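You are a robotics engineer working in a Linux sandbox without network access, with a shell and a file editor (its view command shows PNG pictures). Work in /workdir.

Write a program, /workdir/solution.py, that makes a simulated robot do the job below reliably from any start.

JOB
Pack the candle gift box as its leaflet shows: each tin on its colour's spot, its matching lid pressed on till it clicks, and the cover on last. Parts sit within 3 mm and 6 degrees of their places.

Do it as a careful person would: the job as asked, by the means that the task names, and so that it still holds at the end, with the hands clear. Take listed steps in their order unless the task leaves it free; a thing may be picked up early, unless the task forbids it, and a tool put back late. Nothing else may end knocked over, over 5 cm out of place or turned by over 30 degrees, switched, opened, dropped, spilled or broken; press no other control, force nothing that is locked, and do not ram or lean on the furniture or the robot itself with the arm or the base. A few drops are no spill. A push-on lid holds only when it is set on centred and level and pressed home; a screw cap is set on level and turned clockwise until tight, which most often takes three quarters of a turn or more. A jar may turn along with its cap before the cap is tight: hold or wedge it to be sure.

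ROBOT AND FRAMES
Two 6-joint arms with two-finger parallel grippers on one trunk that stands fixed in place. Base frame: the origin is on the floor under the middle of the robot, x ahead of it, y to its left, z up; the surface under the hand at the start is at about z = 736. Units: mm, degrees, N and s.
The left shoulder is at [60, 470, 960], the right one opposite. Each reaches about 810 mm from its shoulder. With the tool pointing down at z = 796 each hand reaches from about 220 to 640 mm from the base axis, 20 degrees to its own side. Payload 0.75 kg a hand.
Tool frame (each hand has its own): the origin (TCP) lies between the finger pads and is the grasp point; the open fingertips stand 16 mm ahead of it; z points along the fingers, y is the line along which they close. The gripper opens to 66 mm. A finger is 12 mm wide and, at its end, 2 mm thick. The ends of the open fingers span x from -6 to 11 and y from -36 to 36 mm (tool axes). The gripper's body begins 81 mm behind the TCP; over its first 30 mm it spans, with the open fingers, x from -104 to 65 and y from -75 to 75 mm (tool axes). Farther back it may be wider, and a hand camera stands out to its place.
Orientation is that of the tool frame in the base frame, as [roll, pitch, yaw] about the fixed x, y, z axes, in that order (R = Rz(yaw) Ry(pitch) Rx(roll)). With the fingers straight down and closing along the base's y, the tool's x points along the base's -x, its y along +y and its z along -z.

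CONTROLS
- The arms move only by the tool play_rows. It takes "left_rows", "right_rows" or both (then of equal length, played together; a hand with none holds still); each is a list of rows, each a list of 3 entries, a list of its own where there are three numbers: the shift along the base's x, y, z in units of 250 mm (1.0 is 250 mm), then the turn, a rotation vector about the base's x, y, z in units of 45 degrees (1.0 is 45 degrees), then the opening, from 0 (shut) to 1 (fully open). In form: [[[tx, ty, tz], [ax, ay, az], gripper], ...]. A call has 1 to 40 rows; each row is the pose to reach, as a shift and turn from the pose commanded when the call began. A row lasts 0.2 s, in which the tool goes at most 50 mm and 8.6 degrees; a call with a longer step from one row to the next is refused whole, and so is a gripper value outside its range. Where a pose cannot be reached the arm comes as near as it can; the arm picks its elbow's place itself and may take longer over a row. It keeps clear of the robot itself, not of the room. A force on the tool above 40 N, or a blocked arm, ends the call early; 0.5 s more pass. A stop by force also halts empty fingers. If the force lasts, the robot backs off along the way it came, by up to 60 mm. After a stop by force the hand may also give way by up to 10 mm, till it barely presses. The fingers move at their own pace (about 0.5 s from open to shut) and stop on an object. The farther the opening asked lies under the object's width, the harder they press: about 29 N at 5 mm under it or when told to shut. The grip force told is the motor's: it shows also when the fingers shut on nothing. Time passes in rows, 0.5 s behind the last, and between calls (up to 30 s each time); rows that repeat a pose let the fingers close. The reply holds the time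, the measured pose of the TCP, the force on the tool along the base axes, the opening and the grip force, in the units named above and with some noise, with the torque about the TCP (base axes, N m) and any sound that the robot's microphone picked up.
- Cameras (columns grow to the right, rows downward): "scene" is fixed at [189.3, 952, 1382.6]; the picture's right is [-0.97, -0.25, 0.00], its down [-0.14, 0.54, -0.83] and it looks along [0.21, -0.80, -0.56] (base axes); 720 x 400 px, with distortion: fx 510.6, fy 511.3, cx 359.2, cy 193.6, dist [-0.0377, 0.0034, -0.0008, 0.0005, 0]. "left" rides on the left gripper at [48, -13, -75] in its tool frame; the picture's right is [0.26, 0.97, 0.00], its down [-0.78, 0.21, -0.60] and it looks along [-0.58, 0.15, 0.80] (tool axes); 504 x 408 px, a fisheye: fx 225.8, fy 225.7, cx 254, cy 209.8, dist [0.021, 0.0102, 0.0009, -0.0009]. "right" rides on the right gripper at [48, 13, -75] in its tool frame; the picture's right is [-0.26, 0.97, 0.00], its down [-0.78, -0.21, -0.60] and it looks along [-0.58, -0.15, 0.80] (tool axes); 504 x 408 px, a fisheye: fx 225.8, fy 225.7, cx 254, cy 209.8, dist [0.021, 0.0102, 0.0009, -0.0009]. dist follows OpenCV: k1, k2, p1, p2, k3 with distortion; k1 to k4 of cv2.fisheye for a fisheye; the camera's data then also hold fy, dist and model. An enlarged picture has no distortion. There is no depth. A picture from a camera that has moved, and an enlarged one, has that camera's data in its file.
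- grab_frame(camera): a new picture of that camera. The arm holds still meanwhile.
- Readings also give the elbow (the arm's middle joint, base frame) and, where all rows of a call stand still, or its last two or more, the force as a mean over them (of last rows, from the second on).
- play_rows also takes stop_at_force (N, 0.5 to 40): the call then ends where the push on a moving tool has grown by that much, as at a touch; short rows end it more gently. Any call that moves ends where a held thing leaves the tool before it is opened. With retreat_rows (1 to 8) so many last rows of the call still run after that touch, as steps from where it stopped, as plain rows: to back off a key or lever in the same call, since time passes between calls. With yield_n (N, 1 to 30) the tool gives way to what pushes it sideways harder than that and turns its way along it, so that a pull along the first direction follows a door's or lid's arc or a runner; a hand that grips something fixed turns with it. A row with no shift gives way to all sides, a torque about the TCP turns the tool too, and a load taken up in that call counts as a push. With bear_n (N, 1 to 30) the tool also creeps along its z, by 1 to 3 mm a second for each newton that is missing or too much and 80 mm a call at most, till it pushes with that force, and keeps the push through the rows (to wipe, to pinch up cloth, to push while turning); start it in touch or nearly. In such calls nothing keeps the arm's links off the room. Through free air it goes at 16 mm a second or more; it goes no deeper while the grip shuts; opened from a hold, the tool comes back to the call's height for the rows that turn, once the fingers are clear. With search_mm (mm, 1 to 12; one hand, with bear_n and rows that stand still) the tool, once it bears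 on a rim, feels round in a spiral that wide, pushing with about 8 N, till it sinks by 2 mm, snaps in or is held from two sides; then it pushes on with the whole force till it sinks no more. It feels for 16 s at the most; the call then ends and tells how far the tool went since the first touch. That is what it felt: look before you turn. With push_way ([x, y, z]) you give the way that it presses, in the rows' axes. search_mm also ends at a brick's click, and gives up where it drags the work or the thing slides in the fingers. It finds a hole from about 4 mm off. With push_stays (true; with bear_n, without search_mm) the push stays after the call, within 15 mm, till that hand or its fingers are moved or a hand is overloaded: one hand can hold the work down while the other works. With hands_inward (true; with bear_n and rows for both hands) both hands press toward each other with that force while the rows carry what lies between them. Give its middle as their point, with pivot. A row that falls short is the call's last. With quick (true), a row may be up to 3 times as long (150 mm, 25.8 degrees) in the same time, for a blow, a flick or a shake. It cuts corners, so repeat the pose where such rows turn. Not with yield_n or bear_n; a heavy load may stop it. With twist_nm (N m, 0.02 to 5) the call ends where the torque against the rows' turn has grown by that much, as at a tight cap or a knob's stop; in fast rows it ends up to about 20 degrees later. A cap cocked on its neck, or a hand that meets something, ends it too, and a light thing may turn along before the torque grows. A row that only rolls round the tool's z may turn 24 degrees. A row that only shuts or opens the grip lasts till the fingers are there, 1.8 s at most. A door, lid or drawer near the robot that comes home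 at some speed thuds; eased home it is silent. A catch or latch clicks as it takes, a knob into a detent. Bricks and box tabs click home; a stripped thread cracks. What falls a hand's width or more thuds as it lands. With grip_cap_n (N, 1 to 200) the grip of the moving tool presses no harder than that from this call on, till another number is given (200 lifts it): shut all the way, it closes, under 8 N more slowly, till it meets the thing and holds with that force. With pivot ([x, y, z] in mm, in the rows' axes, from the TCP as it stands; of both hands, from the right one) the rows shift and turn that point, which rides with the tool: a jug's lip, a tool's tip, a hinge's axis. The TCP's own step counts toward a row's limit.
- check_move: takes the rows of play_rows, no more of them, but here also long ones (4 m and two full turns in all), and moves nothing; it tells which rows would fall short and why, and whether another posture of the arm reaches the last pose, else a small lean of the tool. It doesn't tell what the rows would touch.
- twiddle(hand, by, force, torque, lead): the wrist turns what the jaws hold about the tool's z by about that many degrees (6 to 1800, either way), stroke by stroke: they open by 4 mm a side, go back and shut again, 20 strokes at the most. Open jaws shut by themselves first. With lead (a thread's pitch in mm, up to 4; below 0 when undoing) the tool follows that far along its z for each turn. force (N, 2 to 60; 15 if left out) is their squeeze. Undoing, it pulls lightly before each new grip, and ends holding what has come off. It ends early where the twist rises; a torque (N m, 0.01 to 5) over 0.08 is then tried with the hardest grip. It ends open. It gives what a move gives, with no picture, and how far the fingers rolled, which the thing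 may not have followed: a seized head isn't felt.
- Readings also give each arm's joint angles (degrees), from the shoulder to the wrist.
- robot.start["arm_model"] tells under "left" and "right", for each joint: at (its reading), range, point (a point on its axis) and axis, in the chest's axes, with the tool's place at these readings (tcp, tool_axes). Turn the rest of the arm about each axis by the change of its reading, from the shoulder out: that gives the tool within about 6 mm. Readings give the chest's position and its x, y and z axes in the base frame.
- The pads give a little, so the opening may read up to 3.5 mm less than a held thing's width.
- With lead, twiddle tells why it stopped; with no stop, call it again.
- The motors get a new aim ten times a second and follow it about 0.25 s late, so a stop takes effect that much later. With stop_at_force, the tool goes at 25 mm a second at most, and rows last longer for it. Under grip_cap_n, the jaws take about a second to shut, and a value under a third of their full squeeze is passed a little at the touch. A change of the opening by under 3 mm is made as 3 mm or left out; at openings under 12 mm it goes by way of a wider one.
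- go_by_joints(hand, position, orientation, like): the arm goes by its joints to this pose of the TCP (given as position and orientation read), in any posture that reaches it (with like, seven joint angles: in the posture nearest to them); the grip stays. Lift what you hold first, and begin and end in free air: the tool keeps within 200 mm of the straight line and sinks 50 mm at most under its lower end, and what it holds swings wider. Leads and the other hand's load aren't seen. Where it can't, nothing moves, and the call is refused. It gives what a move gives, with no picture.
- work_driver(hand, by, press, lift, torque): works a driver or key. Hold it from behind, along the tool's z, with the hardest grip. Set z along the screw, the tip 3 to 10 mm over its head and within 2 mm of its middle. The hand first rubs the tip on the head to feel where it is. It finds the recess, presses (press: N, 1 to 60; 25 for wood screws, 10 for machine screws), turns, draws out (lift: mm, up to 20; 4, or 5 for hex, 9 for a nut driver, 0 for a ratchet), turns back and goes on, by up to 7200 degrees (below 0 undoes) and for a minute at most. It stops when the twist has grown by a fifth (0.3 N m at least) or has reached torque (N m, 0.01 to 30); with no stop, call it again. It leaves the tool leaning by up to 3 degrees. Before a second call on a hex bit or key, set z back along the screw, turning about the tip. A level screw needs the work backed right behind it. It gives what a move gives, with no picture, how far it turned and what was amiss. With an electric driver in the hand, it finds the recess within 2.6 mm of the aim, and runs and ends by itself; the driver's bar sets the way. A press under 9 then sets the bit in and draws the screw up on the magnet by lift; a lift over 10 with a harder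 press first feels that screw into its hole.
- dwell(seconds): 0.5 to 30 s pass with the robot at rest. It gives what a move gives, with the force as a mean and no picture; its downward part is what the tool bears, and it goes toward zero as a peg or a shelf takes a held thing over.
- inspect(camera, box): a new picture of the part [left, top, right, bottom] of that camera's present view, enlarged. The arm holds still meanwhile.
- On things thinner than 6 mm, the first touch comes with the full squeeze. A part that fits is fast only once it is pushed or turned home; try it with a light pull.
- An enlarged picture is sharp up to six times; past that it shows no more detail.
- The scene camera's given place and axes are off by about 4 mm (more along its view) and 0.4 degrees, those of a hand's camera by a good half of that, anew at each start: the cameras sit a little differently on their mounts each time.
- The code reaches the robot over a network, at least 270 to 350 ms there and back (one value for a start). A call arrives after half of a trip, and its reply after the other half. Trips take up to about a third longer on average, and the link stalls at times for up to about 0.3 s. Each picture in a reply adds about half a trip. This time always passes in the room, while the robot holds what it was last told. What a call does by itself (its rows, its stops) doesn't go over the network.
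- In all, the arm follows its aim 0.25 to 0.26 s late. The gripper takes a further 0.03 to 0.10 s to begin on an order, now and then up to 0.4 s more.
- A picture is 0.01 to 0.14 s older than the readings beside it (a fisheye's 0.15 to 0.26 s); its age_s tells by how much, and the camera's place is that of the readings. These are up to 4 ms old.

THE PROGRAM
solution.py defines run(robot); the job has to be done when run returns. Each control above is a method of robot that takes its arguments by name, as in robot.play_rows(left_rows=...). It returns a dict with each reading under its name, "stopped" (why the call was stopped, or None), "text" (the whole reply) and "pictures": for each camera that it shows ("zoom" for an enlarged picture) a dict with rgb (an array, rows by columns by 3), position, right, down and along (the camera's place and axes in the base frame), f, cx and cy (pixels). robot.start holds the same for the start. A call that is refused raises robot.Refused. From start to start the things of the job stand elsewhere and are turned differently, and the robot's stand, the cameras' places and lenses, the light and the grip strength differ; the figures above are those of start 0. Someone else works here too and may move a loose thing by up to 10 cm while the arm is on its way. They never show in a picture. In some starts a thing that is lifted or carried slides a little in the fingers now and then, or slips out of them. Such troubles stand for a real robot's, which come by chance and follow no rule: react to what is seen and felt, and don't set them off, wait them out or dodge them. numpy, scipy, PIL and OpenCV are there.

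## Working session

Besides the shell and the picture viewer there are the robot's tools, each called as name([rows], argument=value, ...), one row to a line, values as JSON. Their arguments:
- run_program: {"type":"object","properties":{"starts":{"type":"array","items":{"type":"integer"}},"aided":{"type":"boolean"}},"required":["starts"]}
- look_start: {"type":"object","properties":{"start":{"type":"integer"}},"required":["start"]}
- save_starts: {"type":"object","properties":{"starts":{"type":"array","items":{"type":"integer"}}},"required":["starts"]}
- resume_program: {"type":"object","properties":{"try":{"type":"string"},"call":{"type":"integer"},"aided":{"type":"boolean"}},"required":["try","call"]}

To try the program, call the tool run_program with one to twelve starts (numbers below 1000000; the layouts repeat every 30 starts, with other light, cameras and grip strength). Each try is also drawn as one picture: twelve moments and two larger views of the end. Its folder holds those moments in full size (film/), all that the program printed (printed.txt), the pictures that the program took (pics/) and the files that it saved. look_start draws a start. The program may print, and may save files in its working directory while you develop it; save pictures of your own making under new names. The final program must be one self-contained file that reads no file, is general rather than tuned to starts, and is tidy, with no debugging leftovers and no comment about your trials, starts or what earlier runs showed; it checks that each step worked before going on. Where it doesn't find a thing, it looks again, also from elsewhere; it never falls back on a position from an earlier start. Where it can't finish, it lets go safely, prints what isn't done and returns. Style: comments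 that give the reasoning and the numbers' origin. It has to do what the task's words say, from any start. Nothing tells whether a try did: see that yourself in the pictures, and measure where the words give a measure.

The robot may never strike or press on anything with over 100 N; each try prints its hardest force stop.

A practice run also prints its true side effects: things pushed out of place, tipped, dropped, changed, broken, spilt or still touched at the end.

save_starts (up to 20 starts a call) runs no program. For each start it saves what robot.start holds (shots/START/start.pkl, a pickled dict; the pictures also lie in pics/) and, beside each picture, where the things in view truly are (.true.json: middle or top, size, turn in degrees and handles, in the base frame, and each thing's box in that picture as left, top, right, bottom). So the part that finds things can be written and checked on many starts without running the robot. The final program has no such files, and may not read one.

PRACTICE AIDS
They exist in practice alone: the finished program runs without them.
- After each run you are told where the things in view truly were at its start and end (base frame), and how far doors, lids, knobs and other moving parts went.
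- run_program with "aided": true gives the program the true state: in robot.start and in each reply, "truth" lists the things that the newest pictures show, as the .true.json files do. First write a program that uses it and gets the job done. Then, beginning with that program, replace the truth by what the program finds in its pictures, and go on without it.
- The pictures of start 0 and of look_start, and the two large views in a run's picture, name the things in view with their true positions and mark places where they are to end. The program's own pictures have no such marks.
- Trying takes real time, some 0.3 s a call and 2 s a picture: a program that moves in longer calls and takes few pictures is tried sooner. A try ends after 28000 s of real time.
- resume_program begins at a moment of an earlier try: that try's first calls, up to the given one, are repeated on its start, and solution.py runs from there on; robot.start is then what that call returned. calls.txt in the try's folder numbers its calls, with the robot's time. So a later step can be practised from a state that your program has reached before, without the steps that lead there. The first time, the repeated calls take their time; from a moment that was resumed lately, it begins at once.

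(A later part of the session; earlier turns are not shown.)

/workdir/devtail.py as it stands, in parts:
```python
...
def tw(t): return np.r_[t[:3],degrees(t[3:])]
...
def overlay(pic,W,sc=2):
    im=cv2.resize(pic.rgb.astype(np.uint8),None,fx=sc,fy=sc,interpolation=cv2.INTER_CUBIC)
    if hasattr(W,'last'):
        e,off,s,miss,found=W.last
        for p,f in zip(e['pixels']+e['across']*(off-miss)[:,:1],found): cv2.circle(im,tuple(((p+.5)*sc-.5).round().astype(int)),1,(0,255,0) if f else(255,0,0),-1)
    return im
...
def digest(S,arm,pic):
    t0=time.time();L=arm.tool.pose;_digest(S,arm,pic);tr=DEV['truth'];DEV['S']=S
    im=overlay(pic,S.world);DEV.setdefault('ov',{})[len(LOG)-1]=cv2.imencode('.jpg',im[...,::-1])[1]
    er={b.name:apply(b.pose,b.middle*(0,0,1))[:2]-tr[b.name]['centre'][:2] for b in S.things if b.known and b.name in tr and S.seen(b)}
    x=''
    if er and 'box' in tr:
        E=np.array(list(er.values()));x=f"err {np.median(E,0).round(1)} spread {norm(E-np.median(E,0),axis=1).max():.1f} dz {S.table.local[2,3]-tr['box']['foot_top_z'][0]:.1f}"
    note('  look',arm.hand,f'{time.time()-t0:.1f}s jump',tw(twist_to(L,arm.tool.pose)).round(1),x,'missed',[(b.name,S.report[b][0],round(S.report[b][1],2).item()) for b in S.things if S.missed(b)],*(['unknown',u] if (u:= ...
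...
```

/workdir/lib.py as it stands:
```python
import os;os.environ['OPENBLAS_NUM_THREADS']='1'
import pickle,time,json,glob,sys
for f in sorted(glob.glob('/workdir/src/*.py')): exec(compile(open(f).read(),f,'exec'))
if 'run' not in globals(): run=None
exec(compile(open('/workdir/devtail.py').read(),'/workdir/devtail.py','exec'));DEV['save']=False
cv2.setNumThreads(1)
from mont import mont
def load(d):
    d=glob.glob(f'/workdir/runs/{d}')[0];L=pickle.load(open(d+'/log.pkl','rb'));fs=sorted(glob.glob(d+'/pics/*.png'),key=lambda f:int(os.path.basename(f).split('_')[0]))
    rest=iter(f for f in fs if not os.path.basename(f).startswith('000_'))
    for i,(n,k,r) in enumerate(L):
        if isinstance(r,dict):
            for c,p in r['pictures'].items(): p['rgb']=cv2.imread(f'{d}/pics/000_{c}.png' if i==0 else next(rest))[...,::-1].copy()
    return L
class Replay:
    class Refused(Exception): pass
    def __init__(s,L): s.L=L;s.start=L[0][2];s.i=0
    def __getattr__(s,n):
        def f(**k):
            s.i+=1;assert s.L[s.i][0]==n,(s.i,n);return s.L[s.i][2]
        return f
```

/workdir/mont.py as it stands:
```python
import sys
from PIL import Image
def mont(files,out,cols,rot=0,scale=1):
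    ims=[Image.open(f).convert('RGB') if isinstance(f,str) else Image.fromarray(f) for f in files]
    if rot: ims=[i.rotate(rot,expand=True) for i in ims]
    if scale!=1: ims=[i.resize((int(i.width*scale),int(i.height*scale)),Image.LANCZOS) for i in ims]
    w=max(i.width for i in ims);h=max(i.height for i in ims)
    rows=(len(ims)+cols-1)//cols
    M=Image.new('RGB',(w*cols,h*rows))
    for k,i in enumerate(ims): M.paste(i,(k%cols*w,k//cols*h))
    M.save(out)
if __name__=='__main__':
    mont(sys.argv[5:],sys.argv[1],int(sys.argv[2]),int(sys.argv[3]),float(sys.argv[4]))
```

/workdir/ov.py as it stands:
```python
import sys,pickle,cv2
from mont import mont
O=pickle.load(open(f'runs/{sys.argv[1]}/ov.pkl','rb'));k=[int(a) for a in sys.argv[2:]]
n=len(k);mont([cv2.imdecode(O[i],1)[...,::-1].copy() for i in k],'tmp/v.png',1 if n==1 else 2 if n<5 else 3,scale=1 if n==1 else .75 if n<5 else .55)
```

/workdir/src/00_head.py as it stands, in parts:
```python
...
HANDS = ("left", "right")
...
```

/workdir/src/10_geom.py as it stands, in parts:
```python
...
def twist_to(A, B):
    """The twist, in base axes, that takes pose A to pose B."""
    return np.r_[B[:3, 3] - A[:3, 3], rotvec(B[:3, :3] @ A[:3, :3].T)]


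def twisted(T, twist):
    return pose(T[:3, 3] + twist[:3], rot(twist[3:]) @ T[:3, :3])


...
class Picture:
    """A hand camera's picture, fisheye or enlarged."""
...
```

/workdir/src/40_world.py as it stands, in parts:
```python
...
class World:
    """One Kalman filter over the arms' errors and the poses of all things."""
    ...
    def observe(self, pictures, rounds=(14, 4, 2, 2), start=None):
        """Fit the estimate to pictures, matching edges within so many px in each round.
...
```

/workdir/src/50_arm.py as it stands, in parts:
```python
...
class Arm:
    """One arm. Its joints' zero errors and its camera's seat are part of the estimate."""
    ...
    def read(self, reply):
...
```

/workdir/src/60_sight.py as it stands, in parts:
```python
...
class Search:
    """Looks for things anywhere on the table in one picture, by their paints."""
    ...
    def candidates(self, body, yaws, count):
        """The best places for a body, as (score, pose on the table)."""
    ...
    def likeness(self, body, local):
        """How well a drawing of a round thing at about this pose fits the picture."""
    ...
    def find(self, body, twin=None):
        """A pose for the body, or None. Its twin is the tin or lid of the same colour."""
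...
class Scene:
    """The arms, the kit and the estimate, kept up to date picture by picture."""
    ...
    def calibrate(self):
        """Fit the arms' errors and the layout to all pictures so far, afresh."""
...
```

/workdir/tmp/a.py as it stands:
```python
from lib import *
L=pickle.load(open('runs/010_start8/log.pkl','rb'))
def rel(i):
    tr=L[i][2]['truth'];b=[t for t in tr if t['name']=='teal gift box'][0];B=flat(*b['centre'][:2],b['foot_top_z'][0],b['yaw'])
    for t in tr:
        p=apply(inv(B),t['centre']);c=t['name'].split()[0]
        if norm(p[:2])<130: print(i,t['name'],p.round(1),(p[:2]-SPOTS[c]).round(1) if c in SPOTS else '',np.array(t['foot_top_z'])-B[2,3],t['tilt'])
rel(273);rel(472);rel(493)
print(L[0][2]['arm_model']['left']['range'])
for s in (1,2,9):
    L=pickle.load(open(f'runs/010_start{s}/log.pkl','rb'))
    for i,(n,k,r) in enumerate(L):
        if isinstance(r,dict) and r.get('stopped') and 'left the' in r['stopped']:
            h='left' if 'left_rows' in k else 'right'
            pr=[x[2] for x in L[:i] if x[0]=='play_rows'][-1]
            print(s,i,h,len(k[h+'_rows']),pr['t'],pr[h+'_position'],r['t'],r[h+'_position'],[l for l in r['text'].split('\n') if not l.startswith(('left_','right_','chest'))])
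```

```bash
cd /workdir && echo $PYTHONPATH; cp tmp/a.py a.py; python a.py
```

```text
273 teal gift box [ 0.  0. 16.]  [ 0. 33.] 0
273 long divider [-13.1  -0.4  17. ]  [ 3. 31.] 0
273 short divider [16. -1. 17.]  [ 3. 31.] 0
273 short divider [-43.4  -0.7  17. ]  [ 3. 31.] 0
273 purple candle tin [-74.9  30.3  24. ] [-0.9  0.1] [ 3. 45.] 0
273 pink candle tin [-13.5  29.9  24. ] [ 0.  -0.4] [ 3. 45.] 0
273 yellow candle tin [47.1 30.5 24. ] [0.1 0.2] [ 3. 45.] 0
273 green candle tin [-74.4 -31.2  24. ] [-0.4 -0.9] [ 3. 45.] 0
273 blue candle tin [-13.8 -30.5  24. ] [-0.3 -0.3] [ 3. 45.] 0
273 orange candle tin [ 46.7 -29.9  24. ] [-0.3  0.3] [ 3. 45.] 0
273 long matchbox [ -26.3 -107.6   21. ]  [ 0. 42.] 0
472 teal gift box [ 0.  0. 16.]  [ 0. 33.] 0
472 long divider [-13.1  -0.6  17. ]  [ 3. 31.] 0
472 short divider [17.  -0.8 17. ]  [ 3. 31.] 0
472 short divider [-44.3  -0.4  17. ]  [ 3. 31.] 1
472 purple candle tin [-73.2  30.8  24. ] [0.8 0.6] [ 3. 45.] 0
472 pink candle tin [-9.8 31.2 24. ] [3.7 0.9] [ 3. 45.] 0
472 yellow candle tin [46.3 29.3 24. ] [-0.7 -0.9] [ 3. 45.] 0
472 green candle tin [-74.7 -31.4  24. ] [-0.7 -1.1] [ 3. 45.] 0
472 blue candle tin [-14.6 -33.7  24. ] [-1.1 -3.4] [ 3. 45.] 0
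472 orange candle tin [ 48.8 -33.3  24. ] [ 1.8 -3. ] [ 3. 45.] 0
472 long matchbox [91.4 -0.6 24. ]  [ 3. 45.] 0
472 purple tin lid [-73.2  30.8  40. ] [0.8 0.6] [33. 47.] 0
472 pink tin lid [-9.8 31.2 40. ] [3.7 0.9] [33. 47.] 0
472 yellow tin lid [46.3 29.3 40. ] [-0.7 -0.9] [33. 47.] 0
472 green tin lid [-74.7 -31.4  40. ] [-0.7 -1.1] [33. 47.] 0
493 teal gift box [ 0.  0. 16.]  [ 0. 33.] 0
493 long divider [-13.1  -0.6  17. ]  [ 3. 31.] 0
493 short divider [17.  -0.8 17. ]  [ 3. 31.] 0
493 short divider [-44.3  -0.4  17. ]  [ 3. 31.] 1
493 purple candle tin [-73.2  30.8  24. ] [0.8 0.6] [ 3. 45.] 0
493 pink candle tin [-9.8 31.2 24. ] [3.7 0.9] [ 3. 45.] 0
493 yellow candle tin [46.3 29.3 24. ] [-0.7 -0.9] [ 3. 45.] 0
493 green candle tin [-74.6 -30.4  24. ] [-0.6 -0.1] [ 3. 45.] 0
493 blue candle tin [-14.6 -33.7  24. ] [-1.1 -3.4] [ 3. 45.] 0
493 orange candle tin [ 48.9 -32.3  24. ] [ 1.9 -2. ] [ 3. 45.] 0
493 long matchbox [91.4 -0.6 24. ]  [ 3. 45.] 0
493 teal box cover [ 1.  -0.1 44. ]  [15. 72.] 0
493 purple tin lid [-73.2  30.8  40. ] [0.8 0.6] [33. 47.] 0
493 pink tin lid [-9.8 31.2 40. ] [3.7 0.9] [33. 47.] 0
493 yellow tin lid [46.3 29.3 40. ] [-0.7 -0.9] [33. 47.] 0
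493 green tin lid [-74.6 -30.4  40. ] [-0.6 -0.1] [33. 47.] 0
[[-175.0, 175.0], [-104.0, 70.0], [0.0, 0.0], [2.0, 178.0], [-175.0, 175.0], [-105.0, 126.0], [-175.0, 175.0]]
1 378 right 14 725.2 [395.8, -207.0, 806.7] 728.7 [339.6, -23.6, 819.1] ['t: 728.7', "right joints allow a turn about the tool's z of: [160.0, -180.0]", 'stopped in row 8 (right hand): the held thing left the tool; the commanded pose is now the measured one']
2 148 left 7 295.7 [487.8, -21.5, 788.4] 297.7 [486.7, -20.5, 803.4] ['t: 297.7', "left joints allow a turn about the tool's z of: [170.0, -170.0]", 'stops so far: 1, the hardest at 40 N', 'stopped in row 7 (left hand): the held thing left the tool; the commanded pose is now the measured one']
9 156 right 8 310.3 [477.6, -109.6, 813.2] 313.4 [489.3, -14.1, 844.0] ['t: 313.4', "right joints allow a turn about the tool's z of: [170.0, -170.0]", 'stopped in row 5 (right hand): the held thing left the tool; the commanded pose is now the measured one']
```

```bash
cd /workdir && cat > a.py <<'E'
from lib import *
L=pickle.load(open('runs/010_start8/log.pkl','rb'))
print([k for k in L[295][2] if not k.startswith(('left','right'))], L[295][2].get('heard'), list(L[296][2]))
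for s,i in ((1,378),(2,148),(9,156),(2,111)):
    L=pickle.load(open(f'runs/010_start{s}/log.pkl','rb'))
    for p in L[0][2]['pictures'].values(): p['rgb']=np.zeros((408,504,3))
    n,k,r=L[i];h='left' if 'left_rows' in k else 'right'
    A=Arm(Replay(L),World(),h);C=A.command
    for n2,k2,r2 in L[1:i]:
        if h+'_rows' in k2:
            x=k2[h+'_rows'][-1];C=twisted(C,np.r_[np.array(x[0])*250,radians(45)*np.array(x[1])])
    print(s,r['stopped'][:30],r[h+'_position'],r[h+'_finger_gap']);print(np.array([C[:3,3]+np.array(x[0])*250 for x in k[h+'_rows']]).T.round())
    for n2,k2,r2 in L[i+1:i+3]:
        if n2=='grab_frame' and k2['camera']==h:
            d=r2['pictures'][h];d['rgb']=np.zeros((4,4,3));print('   later',(Picture(A,d).read@inv(A.mount))[:3,3])
E
python a.py; sed -n '/\[111 /,/\[122 /p' runs/010_start2/notes.txt | cut -c1-150
```

```text
['stopped', 'text', 't', 'chest position', 'chest axes', 'heard', 'truth', 'pictures'] snap ['stopped', 'text', 'taken', 'truth', 'pictures']
1 stopped in row 8 (right hand): [339.6, -23.6, 819.1] 0.0
[[ 404.  393.  387.  378.  369.  357.  346.  335.  327.  319.  313.  313.  313.  313.]
 [-201. -181. -158. -131.  -99.  -64.  -29.    2.   29.   51.   71.   69.   69.   69.]
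 [ 837.  827.  827.  827.  828.  828.  829.  829.  830.  831.  831.  814.  814.  814.]]
   later [339.49 -23.52 819.  ]
2 stopped in row 7 (left hand):  [486.7, -20.5, 803.4] 36.7
[[488. 488. 489. 489. 488. 488. 488.]
 [-28. -27. -28. -28. -28. -28. -28.]
 [813. 818. 827. 835. 840. 840. 840.]]
   later [486.5  -20.81 803.55]
9 stopped in row 5 (right hand): [489.3, -14.1, 844.0] 0.0
[[ 484.  483.  487.  491.  493.  492.  492.  492.]
 [-104.  -84.  -53.  -22.   -1.   -2.   -2.   -2.]
 [ 871.  856.  858.  859.  860.  826.  826.  826.]]
   later [488.87 -13.82 843.73]
2 stopped in row 1 (right hand): [476.0, -203.6, 788.5] 48.3
[[ 477.  477.  477.]
 [-201. -201. -201.]
 [ 793.  793.  793.]]
   later [ 475.67 -202.82  826.34]
[111 227s] TEXT ['stops so far: 1, the hardest at 40 N', 'stopped in row 1 (right hand): the force on the tool passed its limit at 40 N (the readings 
[111 227s] TROUBLE the right arm was stopped: stopped in row 1 (right hand): the force on the tool passed its limit at 40 N (the readings are from aft
[111 227s] MOVE orange tin [inf, 2.7] right 34.00 0.20
[112 229s] TEXT ['stops so far: 1, the hardest at 40 N']
[113 229s]  look right 0.3s jump [ 0. -0.4 -0.2 0.1 0. 0. ] err [ 2.1 -3.2] spread 1.0 dz 0.3 missed []
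[114 231s] TEXT ['stops so far: 1, the hardest at 40 N']
[115 231s]  look right 0.2s jump [-0.3 0.6 -0.1 0.1 0.1 0. ] err [ 2.2 -3.1] spread 1.1 dz 0.4 missed []
[115 231s]  settle 0 [ 0.98 0.74 -1.21 -0.34 -0.06 0.26]
[116 234s] TEXT ['stops so far: 1, the hardest at 40 N']
[116 234s]  settle 0 [ 1.28 2.18 1.8 0.56 -0.24 -0.37]
[117 237s] TEXT ['stops so far: 1, the hardest at 40 N']
[117 237s]  settle 1 [ 1.14 0.87 1.89 0.06 -0.41 0.34]
[118 239s] TEXT ['stops so far: 1, the hardest at 40 N']
[118 239s]  settle 2 [ 0.58 -0.17 1.99 0.07 -0.03 -0.15]
[119 241s] TEXT ['stops so far: 1, the hardest at 40 N']
[119 241s] gripped orange tin 46.60 28.60 [ 0.3 -0.7 1.89 0.02 0.09 -0.2 ]
[120 243s] TEXT ['stops so far: 1, the hardest at 40 N']
[121 243s]  look right 0.2s jump [-0.1 0.4 0.2 0. 0.1 0. ] err [ 2.3 -3.4] spread 1.2 dz 0.4 missed []
[121 243s] held (107, 0.89) [ 0.16 0.04 -0.34 0.03 0.33 -0.02] tilt 0.68 46.60
[122 248s] TEXT ['stops so far: 1, the hardest at 40 N']
```

```bash
cd /workdir && cat > a.py <<'E'
from lib import *
import glob
for f in sorted(glob.glob('runs/00[1-5]*/pics/*zoom*.json'))[::6][:6]:
    d=json.load(open(f));im=cv2.imread(f[:-5]+'.png');print(f,im.shape,d)
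L=pickle.load(open(f'runs/010_start2/log.pkl','rb'));print(L[111][2]['stopped'])
E
python a.py; grep -h inspect runs/003*/calls.txt | head -5; sed -n '/\[140 /,/\[150 /p' runs/010_start2/notes.txt | grep -v TEXT | cut -c1-150
```

```text
runs/002_start0/pics/001_zoom.json (399, 720, 3) {'position': [189.3, 952.0, 1382.6], 'right': [-0.9687, -0.2481, 0.0], 'down': [-0.1395, 0.5446, -0.827], 'along': [0.2052, -0.8011, -0.5622], 'f': 873.9, 'cx': 661.5, 'cy': 248.6, 'age_s': 0.095}
runs/002_start0/pics/007_zoom.json (504, 504, 3) {'position': [330.5, 161.2, 1049.2], 'right': [-0.2503, 0.968, 0.0214], 'down': [0.7887, 0.1909, 0.5843], 'along': [0.5615, 0.1631, -0.8112], 'f': 266.5, 'cx': 571.4, 'cy': -67.8, 'age_s': 0.232}
runs/003_start4/pics/063_zoom.json (504, 504, 3) {'position': [410.9, 278.3, 881.5], 'right': [0.9674, 0.2527, -0.0182], 'down': [0.2133, -0.7735, 0.5968], 'along': [0.1367, -0.5812, -0.8022], 'f': 429.7, 'cx': 249.0, 'cy': 368.9, 'age_s': 0.176}
runs/003_start4/pics/084_zoom.json (504, 504, 3) {'position': [238.1, 486.0, 876.2], 'right': [0.4977, 0.8658, -0.0523], 'down': [0.6156, -0.31, 0.7246], 'along': [0.6111, -0.3928, -0.6872], 'f': 429.7, 'cx': 249.0, 'cy': 368.9, 'age_s': 0.182}
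runs/005_start17/pics/001_zoom.json (399, 720, 3) {'position': [233.1, -1250.5, 1148.6], 'right': [0.9661, -0.258, 0.0], 'down': [-0.061, -0.2285, -0.9716], 'along': [0.2507, 0.9388, -0.2365], 'f': 3176.6, 'cx': -444.7, 'cy': -179.3, 'age_s': 0.074}
runs/005_start17/pics/017_zoom.json (504, 504, 3) {'position': [434.3, -404.7, 870.1], 'right': [-0.7093, 0.7047, 0.0161], 'down': [0.5658, 0.5556, 0.6093], 'along': [0.4204, 0.4413, -0.7928], 'f': 429.7, 'cx': 249.0, 'cy': 368.9, 'age_s': 0.239}
stopped in row 1 (right hand): the force on the tool passed its limit at 40 N (the readings are from after the stop); the commanded pose is now the measured one
47 49.2 s inspect
50 52.4 s inspect
53 55.8 s inspect
56 59.4 s inspect
59 62.7 s inspect
[140 281s]  settle 1 [-0.94 1.25 5.68 0.1 -0.08 -0.11]
[141 283s]  settle 2 [ 1.79 -1.22 4.4 -0.67 -0.27 -0.04]
[142 286s]  settle 3 [ 0.06 -0.23 3.89 -0.1 -0. 0.02]
[143 287s]  settle 0 [-2.09 2.43 -9.5 0.64 0.67 0.1 ]
[144 290s]  settle 1 [-1.3 1.03 -5.99 0.29 0.61 0.13]
[145 292s]  settle 2 [-1.39 0.24 -2.51 0.31 0.13 -0.33]
[146 294s]  settle 3 [-0.17 -0.14 -1.21 0.02 -0.14 -0.03]
[147 296s] gripped blue tin 46.60 28.80 [ 0.01 0.56 -1.42 0.3 -0.14 -0.06]
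[148 298s] TROUBLE the left arm was stopped: stopped in row 7 (left hand): the held thing left the tool; the commanded pose is now the measured one
[149 298s] REFIT [('blue tin', (89, 0.38), (93, 0.77))]
[149 298s]  look left 0.8s jump [-0. -0.3 0.2 0. 0. -0. ] err [ 1.8 -3.5] spread 0.6 dz 0.4 missed []
[150 298s]  look right 0.1s jump [ 0.4 0.2 0.2 0. -0.1 -0. ] err [ 2.3 -3.7] spread 0.5 dz 0.4 missed []
```

```bash
cd /workdir && cat > a.py <<'E'
import json,glob,numpy as np
own=('gift','divider','candle tin','tin lid','matchbox','box cover')
for s in range(20):
    T={}
    for f in glob.glob(f'shots/{s}/pics/*.true.json'):
        d=json.load(open(f))
        for t in (d if isinstance(d,list) else d['things']): T[(t['name'],tuple(t['centre']))]=t
    o=[t for t in T.values() if any(k in t['name'] for k in own)];z=min(t['foot_top_z'][0] for t in o)
    n=[t for t in T.values() if t not in o]
    tins=[t['centre'] for t in o if 'tin' in t['name']]
    print(s,'own y',min(c[1] for c in tins),'maxx',max(c[0] for c in tins),[(t['name'],int(t['centre'][0]),int(t['centre'][1]),int(t['foot_top_z'][1]-z)) for t in n if t['foot_top_z'][1]-z>80 and abs(t['centre'][1])<650][:4],len(n))
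E
python a.py; grep -m3 -n "unknown" runs/010_start4/notes.txt | cut -c1-50;  grep "look\|FOUND" runs/010_start4/notes.txt | head -22 | cut -c1-20,100-260
```

```text
0 own y -186.0 maxx 617.0 [] 0
1 own y -227.0 maxx 618.0 [] 0
2 own y -192.0 maxx 648.0 [] 0
3 own y -220.0 maxx 683.0 [] 0
4 own y -153.0 maxx 596.0 [] 0
5 own y -175.0 maxx 626.0 [] 0
6 own y -163.0 maxx 719.0 [] 0
7 own y -181.0 maxx 691.0 [] 0
8 own y -134.0 maxx 605.0 [] 0
9 own y -210.0 maxx 599.0 [] 0
10 own y -165.0 maxx 623.0 [] 0
11 own y -206.0 maxx 724.0 [] 0
12 own y -165.0 maxx 655.0 [] 0
13 own y -214.0 maxx 702.0 [] 0
14 own y -146.0 maxx 586.0 [] 0
15 own y -143.0 maxx 586.0 [] 0
16 own y -175.0 maxx 690.0 [] 0
17 own y -361.0 maxx 770.0 [] 0
18 own y -219.0 maxx 631.0 [] 0
19 own y -183.0 maxx 585.0 [] 0
3:[0 0s]  look left 3.5s jump [ 1. -11.4 -5.5 1.8 
5:[0 0s]  look right 1.0s jump [ 9.6 -8.3 -3.2 1.2
6:[3 10s]  look right 1.0s jump [ 4.6 2. 3.4 0.6 0
[0 0s] FOUND ['box',
[0 0s] FOUND ['blue 
[0 0s]  look left 3.[] unknown ['leaflet', 'orange lid', 'yellow lid', 'purple lid', 'orange tin', 'blue tin', 'yellow tin', 'pink tin', 'purple tin']
[0 0s] FOUND ['orang
[0 0s]  look right 1d [] unknown ['leaflet', 'blue tin', 'yellow tin']
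[3 10s]  look right [] unknown ['leaflet', 'blue tin', 'yellow tin']
[5 14s] FOUND ['leaf
[5 14s]  look right [] unknown ['blue tin', 'yellow tin']
[7 21s]  look right d [] unknown ['blue tin', 'yellow tin']
[9 28s]  look right  [] unknown ['blue tin', 'yellow tin']
[11 34s]  look rightssed [] unknown ['blue tin', 'yellow tin']
[13 38s]  look right [] unknown ['blue tin', 'yellow tin']
[16 43s]  look left [('second short divider', 33, 0.24)] unknown ['blue tin', 'yellow tin']
[18 48s]  look left [] unknown ['blue tin', 'yellow tin']
[20 54s]  look left  [('leaflet', 257, 0.35)] unknown ['blue tin', 'yellow tin']
[22 59s]  look left ] unknown ['blue tin', 'yellow tin']
[24 63s]  look left  [] unknown ['blue tin', 'yellow tin']
[26 68s]  look left  unknown ['blue tin', 'yellow tin']
[28 77s]  look left [('purple tin', 28, 0.25)] unknown ['blue tin', 'yellow tin']
[30 80s]  look left [] unknown ['blue tin', 'yellow tin']
[35 90s]  look left [] unknown ['blue tin', 'yellow tin']
[37 94s]  look left ] unknown ['blue tin', 'yellow tin']
```

```bash
cd /workdir && cat t2.py | head -20; python ov.py 010_start4 3 5 11 13
```

```text
from lib import *
import multiprocessing as mp
def one(d):
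    DEV['save']=True;DEV['out']=[];L=load(d);S=Scene(Replay(L));tr=DEV['truth']
    for i,(n,k,r) in enumerate(L):
        if 'left_position' in r:
            for a in S.arms.values(): a.read(r)
        for h in HANDS:
            if h in r['pictures']:
                for t in r.get('truth') or []: tr[tname(t['name'])]=t
                S.digest(S.arms[h],Picture(S.arms[h],r['pictures'][h]))
                if i==32 and not S.tins['blue'].known:
                    p=S.album[-1];se=Search(S.world,p,p.arm.lens.pose);print(se.candidates(S.tins['blue'],[0.],3),[se.likeness(S.tins['blue'],l) for _,l in se.candidates(S.tins['blue'],[0.],3)]);mont([p.rgb.astype(np.uint8),se.paints['blue'].astype(np.uint8)*255],'tmp/v.png',2,scale=1.5)
    t0=time.time();S.calibrate()
    E=np.array([b.pose[:2,3]-tr[b.name]['centre'][:2] for b in S.things if b.known and b.name in tr])
    return f"{d} {time.time()-t0:.0f}s err {E.mean(0)} sd {E.std(0)} dz {S.table.local[2,3]-tr['box']['foot_top_z'][0]:.1f}"
if __name__=='__main__':
  with mp.Pool(2) as P: print('\n'.join(P.map(one,sys.argv[1:])))
```

View /workdir/tmp/v.png

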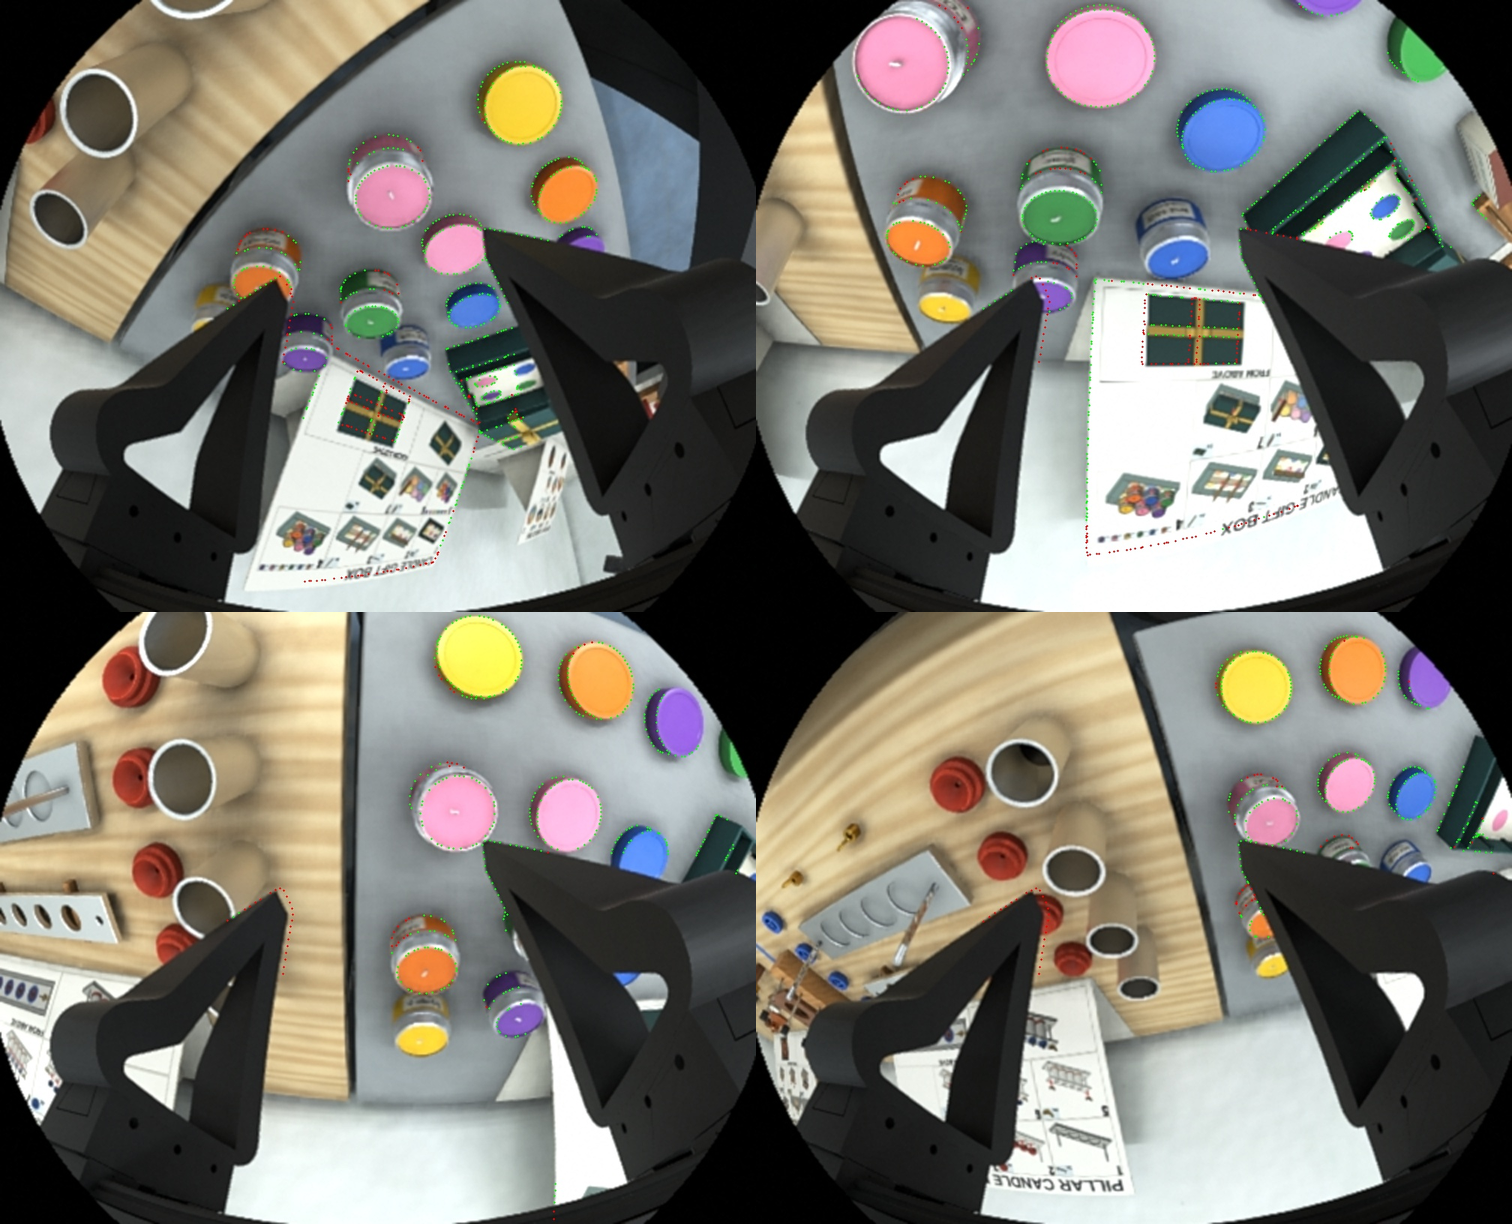

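```bash
cd /workdir && cat > a.py <<'E'
from lib import *
DEV['save']=True;L=load('010_start4');S=Scene(Replay(L))
for i,(n,k,r) in enumerate(L[:27]):
    if 'left_position' in r:
        for a in S.arms.values(): a.read(r)
    for h in HANDS:
        if h in r['pictures']:
            S.digest(S.arms[h],Picture(S.arms[h],r['pictures'][h]))
            if h=='right':
                p=S.album[-1];se=Search(S.world,p,p.arm.lens.pose)
                print(i,[(c,[(round(float(s),2),round(float(se.likeness(S.tins[c],l)),2)) for s,l in se.candidates(S.tins[c],[0.],3)],se.find(S.tins[c],S.lids[c]) is not None) for c in('blue','yellow')],p.arm.lens.local[:3,3],[S.report.get(f) for f in p.arm.fingers.values()],p.arm.gap)
S.calibrate();A=S.arms['right'];print(A.lens.local[:3,3],tw(twist_to(A.mount,A.lens.local)))
p=[p for p in [Picture(A,L[13][2]['pictures']['right'])]][0];A.read(L[12][2]);S.digest(A,p);print([S.report.get(f) for f in A.fingers.values()])
E
python a.py
```

```text
0 [('blue', [], False), ('yellow', [(0.95, 0.69)], False)] [ 53.79  12.76 -79.77] [(24, 0.16666666666666666), (22, 0.9090909090909091)] 65.9
3 [('blue', [(0.91, 0.61)], False), ('yellow', [], False)] [ 53.97  12.62 -79.72] [(21, 0.42857142857142855), (22, 1.0)] 65.9
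5 [('blue', [(0.95, 0.7)], False), ('yellow', [(0.89, 0.54)], False)] [ 54.01  12.54 -79.74] [(22, 0.2727272727272727), (22, 0.6818181818181818)] 65.9
7 [('blue', [], False), ('yellow', [(0.89, 0.72)], False)] [ 53.98  12.28 -79.79] [(23, 0.21739130434782608), (22, 0.0)] 65.9
9 [('blue', [(0.77, 0.55)], False), ('yellow', [], False)] [ 53.97  12.25 -79.78] [(24, 0.125), (20, 0.8)] 65.9
11 [('blue', [], False), ('yellow', [(0.96, 0.71)], False)] [ 53.97  12.3  -79.78] [(24, 0.08333333333333333), (23, 0.9565217391304348)] 65.9
13 [('blue', [], False), ('yellow', [], False)] [ 53.94  12.39 -79.75] [(24, 0.0), (22, 0.9090909090909091)] 65.9
[ 52.58  13.88 -75.73] [ 5.48  2.39 -1.5   0.01  0.01  0.23]
[(25, 0.0), (22, 0.8181818181818182)]
```

```bash
cd /workdir && cat >> a.py <<'E'
print(A.mount[:3,3])
ims=[overlay(p,S.world,4)[480:1100,600:1500]]
cv2.imwrite('tmp/v.png',ims[0][...,::-1])
E
python a.py | tail -1
cat > b.py <<'E'
from lib import *
DEV['save']=True
for s in range(20):
    st=pickle.load(open(f'shots/{s}/start.pkl','rb'));o=[]
    for h in HANDS:
        W=World();A=Arm(Replay([(0,0,st)]),W,h);p=Picture(A,st['pictures'][h]);r=W.observe([p]);o+=[A.mount[:3,3].round(1),A.lens.local[:3,3].round(1),[round(r[f][1],2).item() for f in A.fingers.values()]]
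    print(s,*o)
E
python b.py
```

```text
[ 47.1   11.49 -74.23]
0 [ 49.  -13.1 -76.2] [ 48.  -11.  -75.4] [0.52, 0.62] [ 47.2  11.5 -74.5] [ 50.1  13.3 -77. ] [0.08, 0.78]
1 [ 48.8 -13.1 -76.3] [ 47.1 -12.6 -72. ] [0.55, 0.39] [ 46.7  11.6 -74.5] [ 49.   11.6 -78.4] [0.21, 0.45]
2 [ 49.1 -12.9 -76.2] [ 48.3 -13.4 -77.2] [0.65, 0.3] [ 46.8  11.3 -74.6] [ 47.1  10.9 -70. ] [0.04, 0.68]
3 [ 48.7 -12.7 -76.4] [ 50.2 -13.3 -76. ] [0.77, 0.12] [ 46.8  11.7 -74.6] [ 43.9  12.1 -71.6] [0.08, 0.7]
4 [ 49.2 -13.2 -76.2] [ 48.5 -13.5 -76.6] [0.73, 0.29] [ 47.1  11.5 -74.2] [ 53.9  13.1 -79.7] [0.17, 0.62]
5 [ 49.2 -13.3 -75.9] [ 46.8 -12.2 -77.8] [0.59, 0.17] [ 46.7  11.7 -74.7] [ 47.6  14.1 -75.3] [0.17, 1.0]
6 [ 48.8 -12.9 -76.6] [ 46.3 -13.3 -74.1] [0.91, 0.46] [ 46.9  11.5 -74.4] [ 50.2  11.3 -76.4] [0.2, 0.57]
7 [ 49.1 -12.9 -76.3] [ 45.7 -14.  -73.5] [0.32, 0.36] [ 47.   11.8 -74.3] [ 45.7  15.1 -72.8] [0.04, 0.59]
8 [ 48.9 -12.9 -76.1] [ 46.5 -11.5 -76.3] [1.0, 1.0] [ 46.8  11.8 -74.7] [ 47.3  11.9 -73.9] [0.17, 0.91]
9 [ 48.9 -12.9 -76.2] [ 47.2 -13.5 -74.5] [0.5, 0.3] [ 46.8  11.3 -74.7] [ 49.7  13.5 -76.9] [0.04, 0.62]
10 [ 48.7 -13.2 -76.4] [ 48.7 -10.4 -75.2] [0.52, 0.28] [ 46.9  11.6 -74.2] [ 48.6  11.8 -74.2] [0.17, 0.74]
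11 [ 48.9 -13.1 -76.1] [ 47.  -14.6 -68.1] [0.5, 0.31] [ 46.7  11.7 -74.9] [ 44.3  12.9 -66. ] [0.32, 0.72]
12 [ 48.8 -13.1 -76.2] [ 47.1 -10.2 -75.6] [0.61, 0.38] [ 46.7  11.5 -74.7] [ 47.8  14.3 -74. ] [0.12, 0.82]
13 [ 49.  -13.1 -76.3] [ 47.4 -11.8 -76.1] [0.77, 0.16] [ 47.5  11.7 -74.2] [ 43.6  11.3 -73. ] [0.08, 0.7]
14 [ 48.9 -13.  -76.2] [ 50.4 -14.2 -78.8] [0.77, 0.84] [ 46.8  11.8 -74.4] [ 46.1  11.7 -74.3] [0.21, 1.0]
15 [ 48.9 -13.  -75.9] [ 45.  -11.6 -72.5] [0.67, 0.24] [ 47.   11.8 -74.6] [ 48.5  14.4 -73.8] [0.96, 0.73]
16 [ 49.2 -13.2 -76.3] [ 46.9 -11.  -75. ] [0.64, 0.4] [ 46.6  11.7 -74.4] [ 46.9  12.4 -75.5] [0.21, 0.81]
17 [ 49.  -13.  -76.3] [ 47.4 -11.6 -74.9] [0.61, 0.08] [ 46.8  11.5 -74.4] [ 48.   14.4 -76.1] [0.36, 0.64]
18 [ 48.7 -13.2 -76.2] [ 48.8 -13.  -75.8] [1.0, 0.13] [ 46.7  11.5 -74.5] [ 48.5  14.1 -68.5] [0.31, 0.67]
19 [ 48.9 -13.2 -76.2] [ 46.2 -13.  -72.6] [0.91, 0.46] [ 46.9  11.7 -74.6] [ 50.7  12.  -79.3] [0.08, 0.9]
```

View /workdir/tmp/v.png

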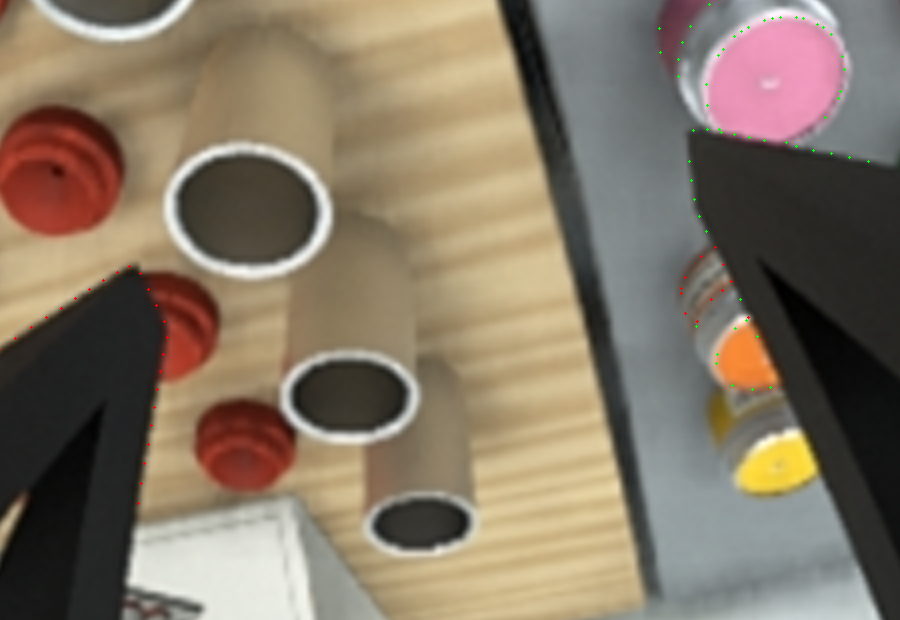

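```bash
cd /workdir && sed -n '/MOVE long/,/MOVE first/p' runs/010_start1/notes.txt | grep -v "look left\|TEXT" | cut -c1-170 | sed 's/ \+/ /g' | head -48; python ov.py 010_start1 41 47 2>&1 | tail -1; grep "look" runs/010_start1/notes.txt | sed -n 15,26p | cut -c1-12 | tr '\n' ' '
```

```text
[26 67s] MOVE long divider [1.2, inf] left 0.00 0.12
[28 77s] REFIT [('cover', (280, 0.0), (310, 0.96))]
[30 82s] settle 0 [ 1.19 -0.88 -0.85 0.1 0.1 -0.13]
[31 84s] settle 0 [ 0.97 -1.37 1.33 -0.23 -0.1 -0.06]
[32 87s] settle 1 [ 0.11 -0.04 0.48 0.08 -0.15 -0.06]
[33 88s] gripped long divider 1.20 33.10 [ 0.07 -0.26 0.52 -0.22 -0.11 -0.15]
[35 91s] held (87, 0.58) [-0.02 0.28 -0. 0.3 0. -0.24] tilt 0.26 1.20
[37 95s] in hand (86, 0.80) (529, 0.87) [ 0.01 -0.04 0.02 -0.6 -0. 0.12] off [-1.59 -5.14 47.28 -0.12 0.16 -0.38] 1.20 [-5.3 4.6 0.5]
[39 97s] in hand (85, 0.81) (522, 0.90) [-0.03 -0.01 0.01 -0.08 0. 0.05] off [-0.04 -1.31 34.59 -0.06 0.1 0.12] 1.20 [-5.7 4.2 0.3]
[39 97s] settle 0 [ 1.26 -0.05 -3.19 -0.1 -0.06 -0.12]
[40 100s] settle 1 [-1.22 0.65 -1.55 0.21 0.26 -0.09]
[41 103s] settle 2 [ 0.06 -2.19 2.49 -0.43 -0.29 -0.1 ]
[42 105s] settle 3 [ 2.11 0.32 3.33 -0.14 -0.3 0.08]
[43 107s] settle 4 [ 0.42 0.12 1.93 -0.14 -0.41 -0.09]
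[45 111s] down 20.40 short 6.55 [-0.1 0.4 8.5]
[46 111s] in hand (87, 0.78) (473, 0.89) [ 0.14 -0.06 0.01 0.26 -0. 0.02] off [ 1.17 3.39 26.9 0.23 -0.45 0.14] 1.20 [-0.1 0.4 8.5]
[46 111s] BLOCKED
[48 114s] in hand (85, 0.77) (500, 0.89) [ 0.11 0.05 0.02 -0.1 -0.01 0.03] off [ 0.01 2.06 32.14 0.22 0.03 0.08] 1.20 [ 4.6 -3.8 -1.6]
[48 114s] settle 0 [-1.93 0.13 -0.74 -0.02 0.22 -0.08]
[49 116s] settle 1 [ 0.47 -0.55 1.73 -0.42 -0.46 0.06]
[50 119s] settle 2 [-1.32 -0.01 1.09 0.31 0.09 -0.07]
[51 121s] settle 3 [ 0.93 -0.3 1.13 -0.1 0.01 -0.07]
[52 123s] settle 4 [-1.33 2.75 -1.39 0.33 0.38 0.06]
[54 127s] down 20.40 short 3.65 [-0.9 0. 2.5]
[55 127s] in hand (86, 0.81) (470, 0.87) [ 0.05 -0.06 0.01 0.07 -0.01 0.03] off [ 1.26 1.22 24.14 0.49 -0.31 -0.34] 1.20 [-0.9 0. 2.5]
[55 127s] BLOCKED
[57 130s] in hand (87, 0.80) (496, 0.87) [ 0.04 0.05 0.02 -0.06 -0.01 0. ] off [ 1.01 1.63 34.38 0.64 -0.39 0.18] 1.20 [ 2.2 -2.1 -2. ]
[57 130s] settle 0 [-1.22 0.85 -3.01 0.43 0.62 -0.18]
[58 133s] settle 1 [-0.36 0.9 -2.4 0.35 0.39 0.06]
[59 135s] settle 2 [-1.02 0.31 -0.57 0.04 0.2 -0.12]
[60 137s] settle 3 [-0.92 1.02 -2.28 0.05 0.12 0.4 ]
[61 139s] settle 4 [-0.92 0.4 -0.47 0.04 0.21 0.08]
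[63 143s] down 20.40 short 0.37 [-0.7 1. 1.3]
[64 145s] down 10.40 short 0.28 [-4.6 3.8 1.2]
[65 146s] down 0.00 short 2.09 [-0.7 0.6 1.4]
[66 146s] in hand (85, 0.64) (420, 0.85) [ 0.05 -0.05 0.01 0.36 0. 0. ] off [ 0.98 0.63 1.83 0.11 -0.39 -0.24] 1.20 [-0.7 0.6 1.4]
[66 146s] BLOCKED
[68 150s] in hand (84, 0.80) (506, 0.88) [-0.02 0.09 0.02 -0.28 -0.02 -0.02] off [ 0.17 0.6 33.93 0.46 -0.22 -0.06] 1.20 [-0.4 1.1 -1.6]
[68 150s] settle 0 [-0.33 0.05 -2.55 0.24 0.44 0.06]
[69 153s] settle 1 [-0.57 0.84 -1.02 0.13 0.01 -0. ]
[70 155s] settle 2 [ 1.06 0.15 2.02 -0.19 -0.07 -0.02]
[71 157s] settle 3 [-0.95 -1.16 0.22 -0.07 0.02 -0.11]
[72 159s] settle 4 [-0.14 0.63 1.13 -0.17 0.03 0.09]
[73 161s] down 20.40 short -0.41 [-2.1 2.8 0.5]
[74 162s] down 10.40 short 0.99 [ 1.9 -1.4 1.3]
[75 164s] down 0.00 short 0.59 [-0.1 -0.7 2.1]
[76 164s] in hand (85, 0.67) (414, 0.84) [ 0.07 -0.09 0.01 0.31 0.01 0.03] off [ 0.73 0.6 0.47 -0.31 0.03 -0.23] 1.20 [-0.1 -0.7 2.1]
[80 170s] placed long divider (119, 0.57) [ 0.64 0.63 -2.17 -0.59 0.25 -0.12]
KeyError: 41
[28 77s]  lo [30 82s]  lo [35 91s]  lo [37 95s]  lo [39 97s]  lo [46 111s]  l [48 114s]  l [55 127s]  l [57 130s]  l [66 146s]  l [68 150s]  l [76 164s]  l 
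```

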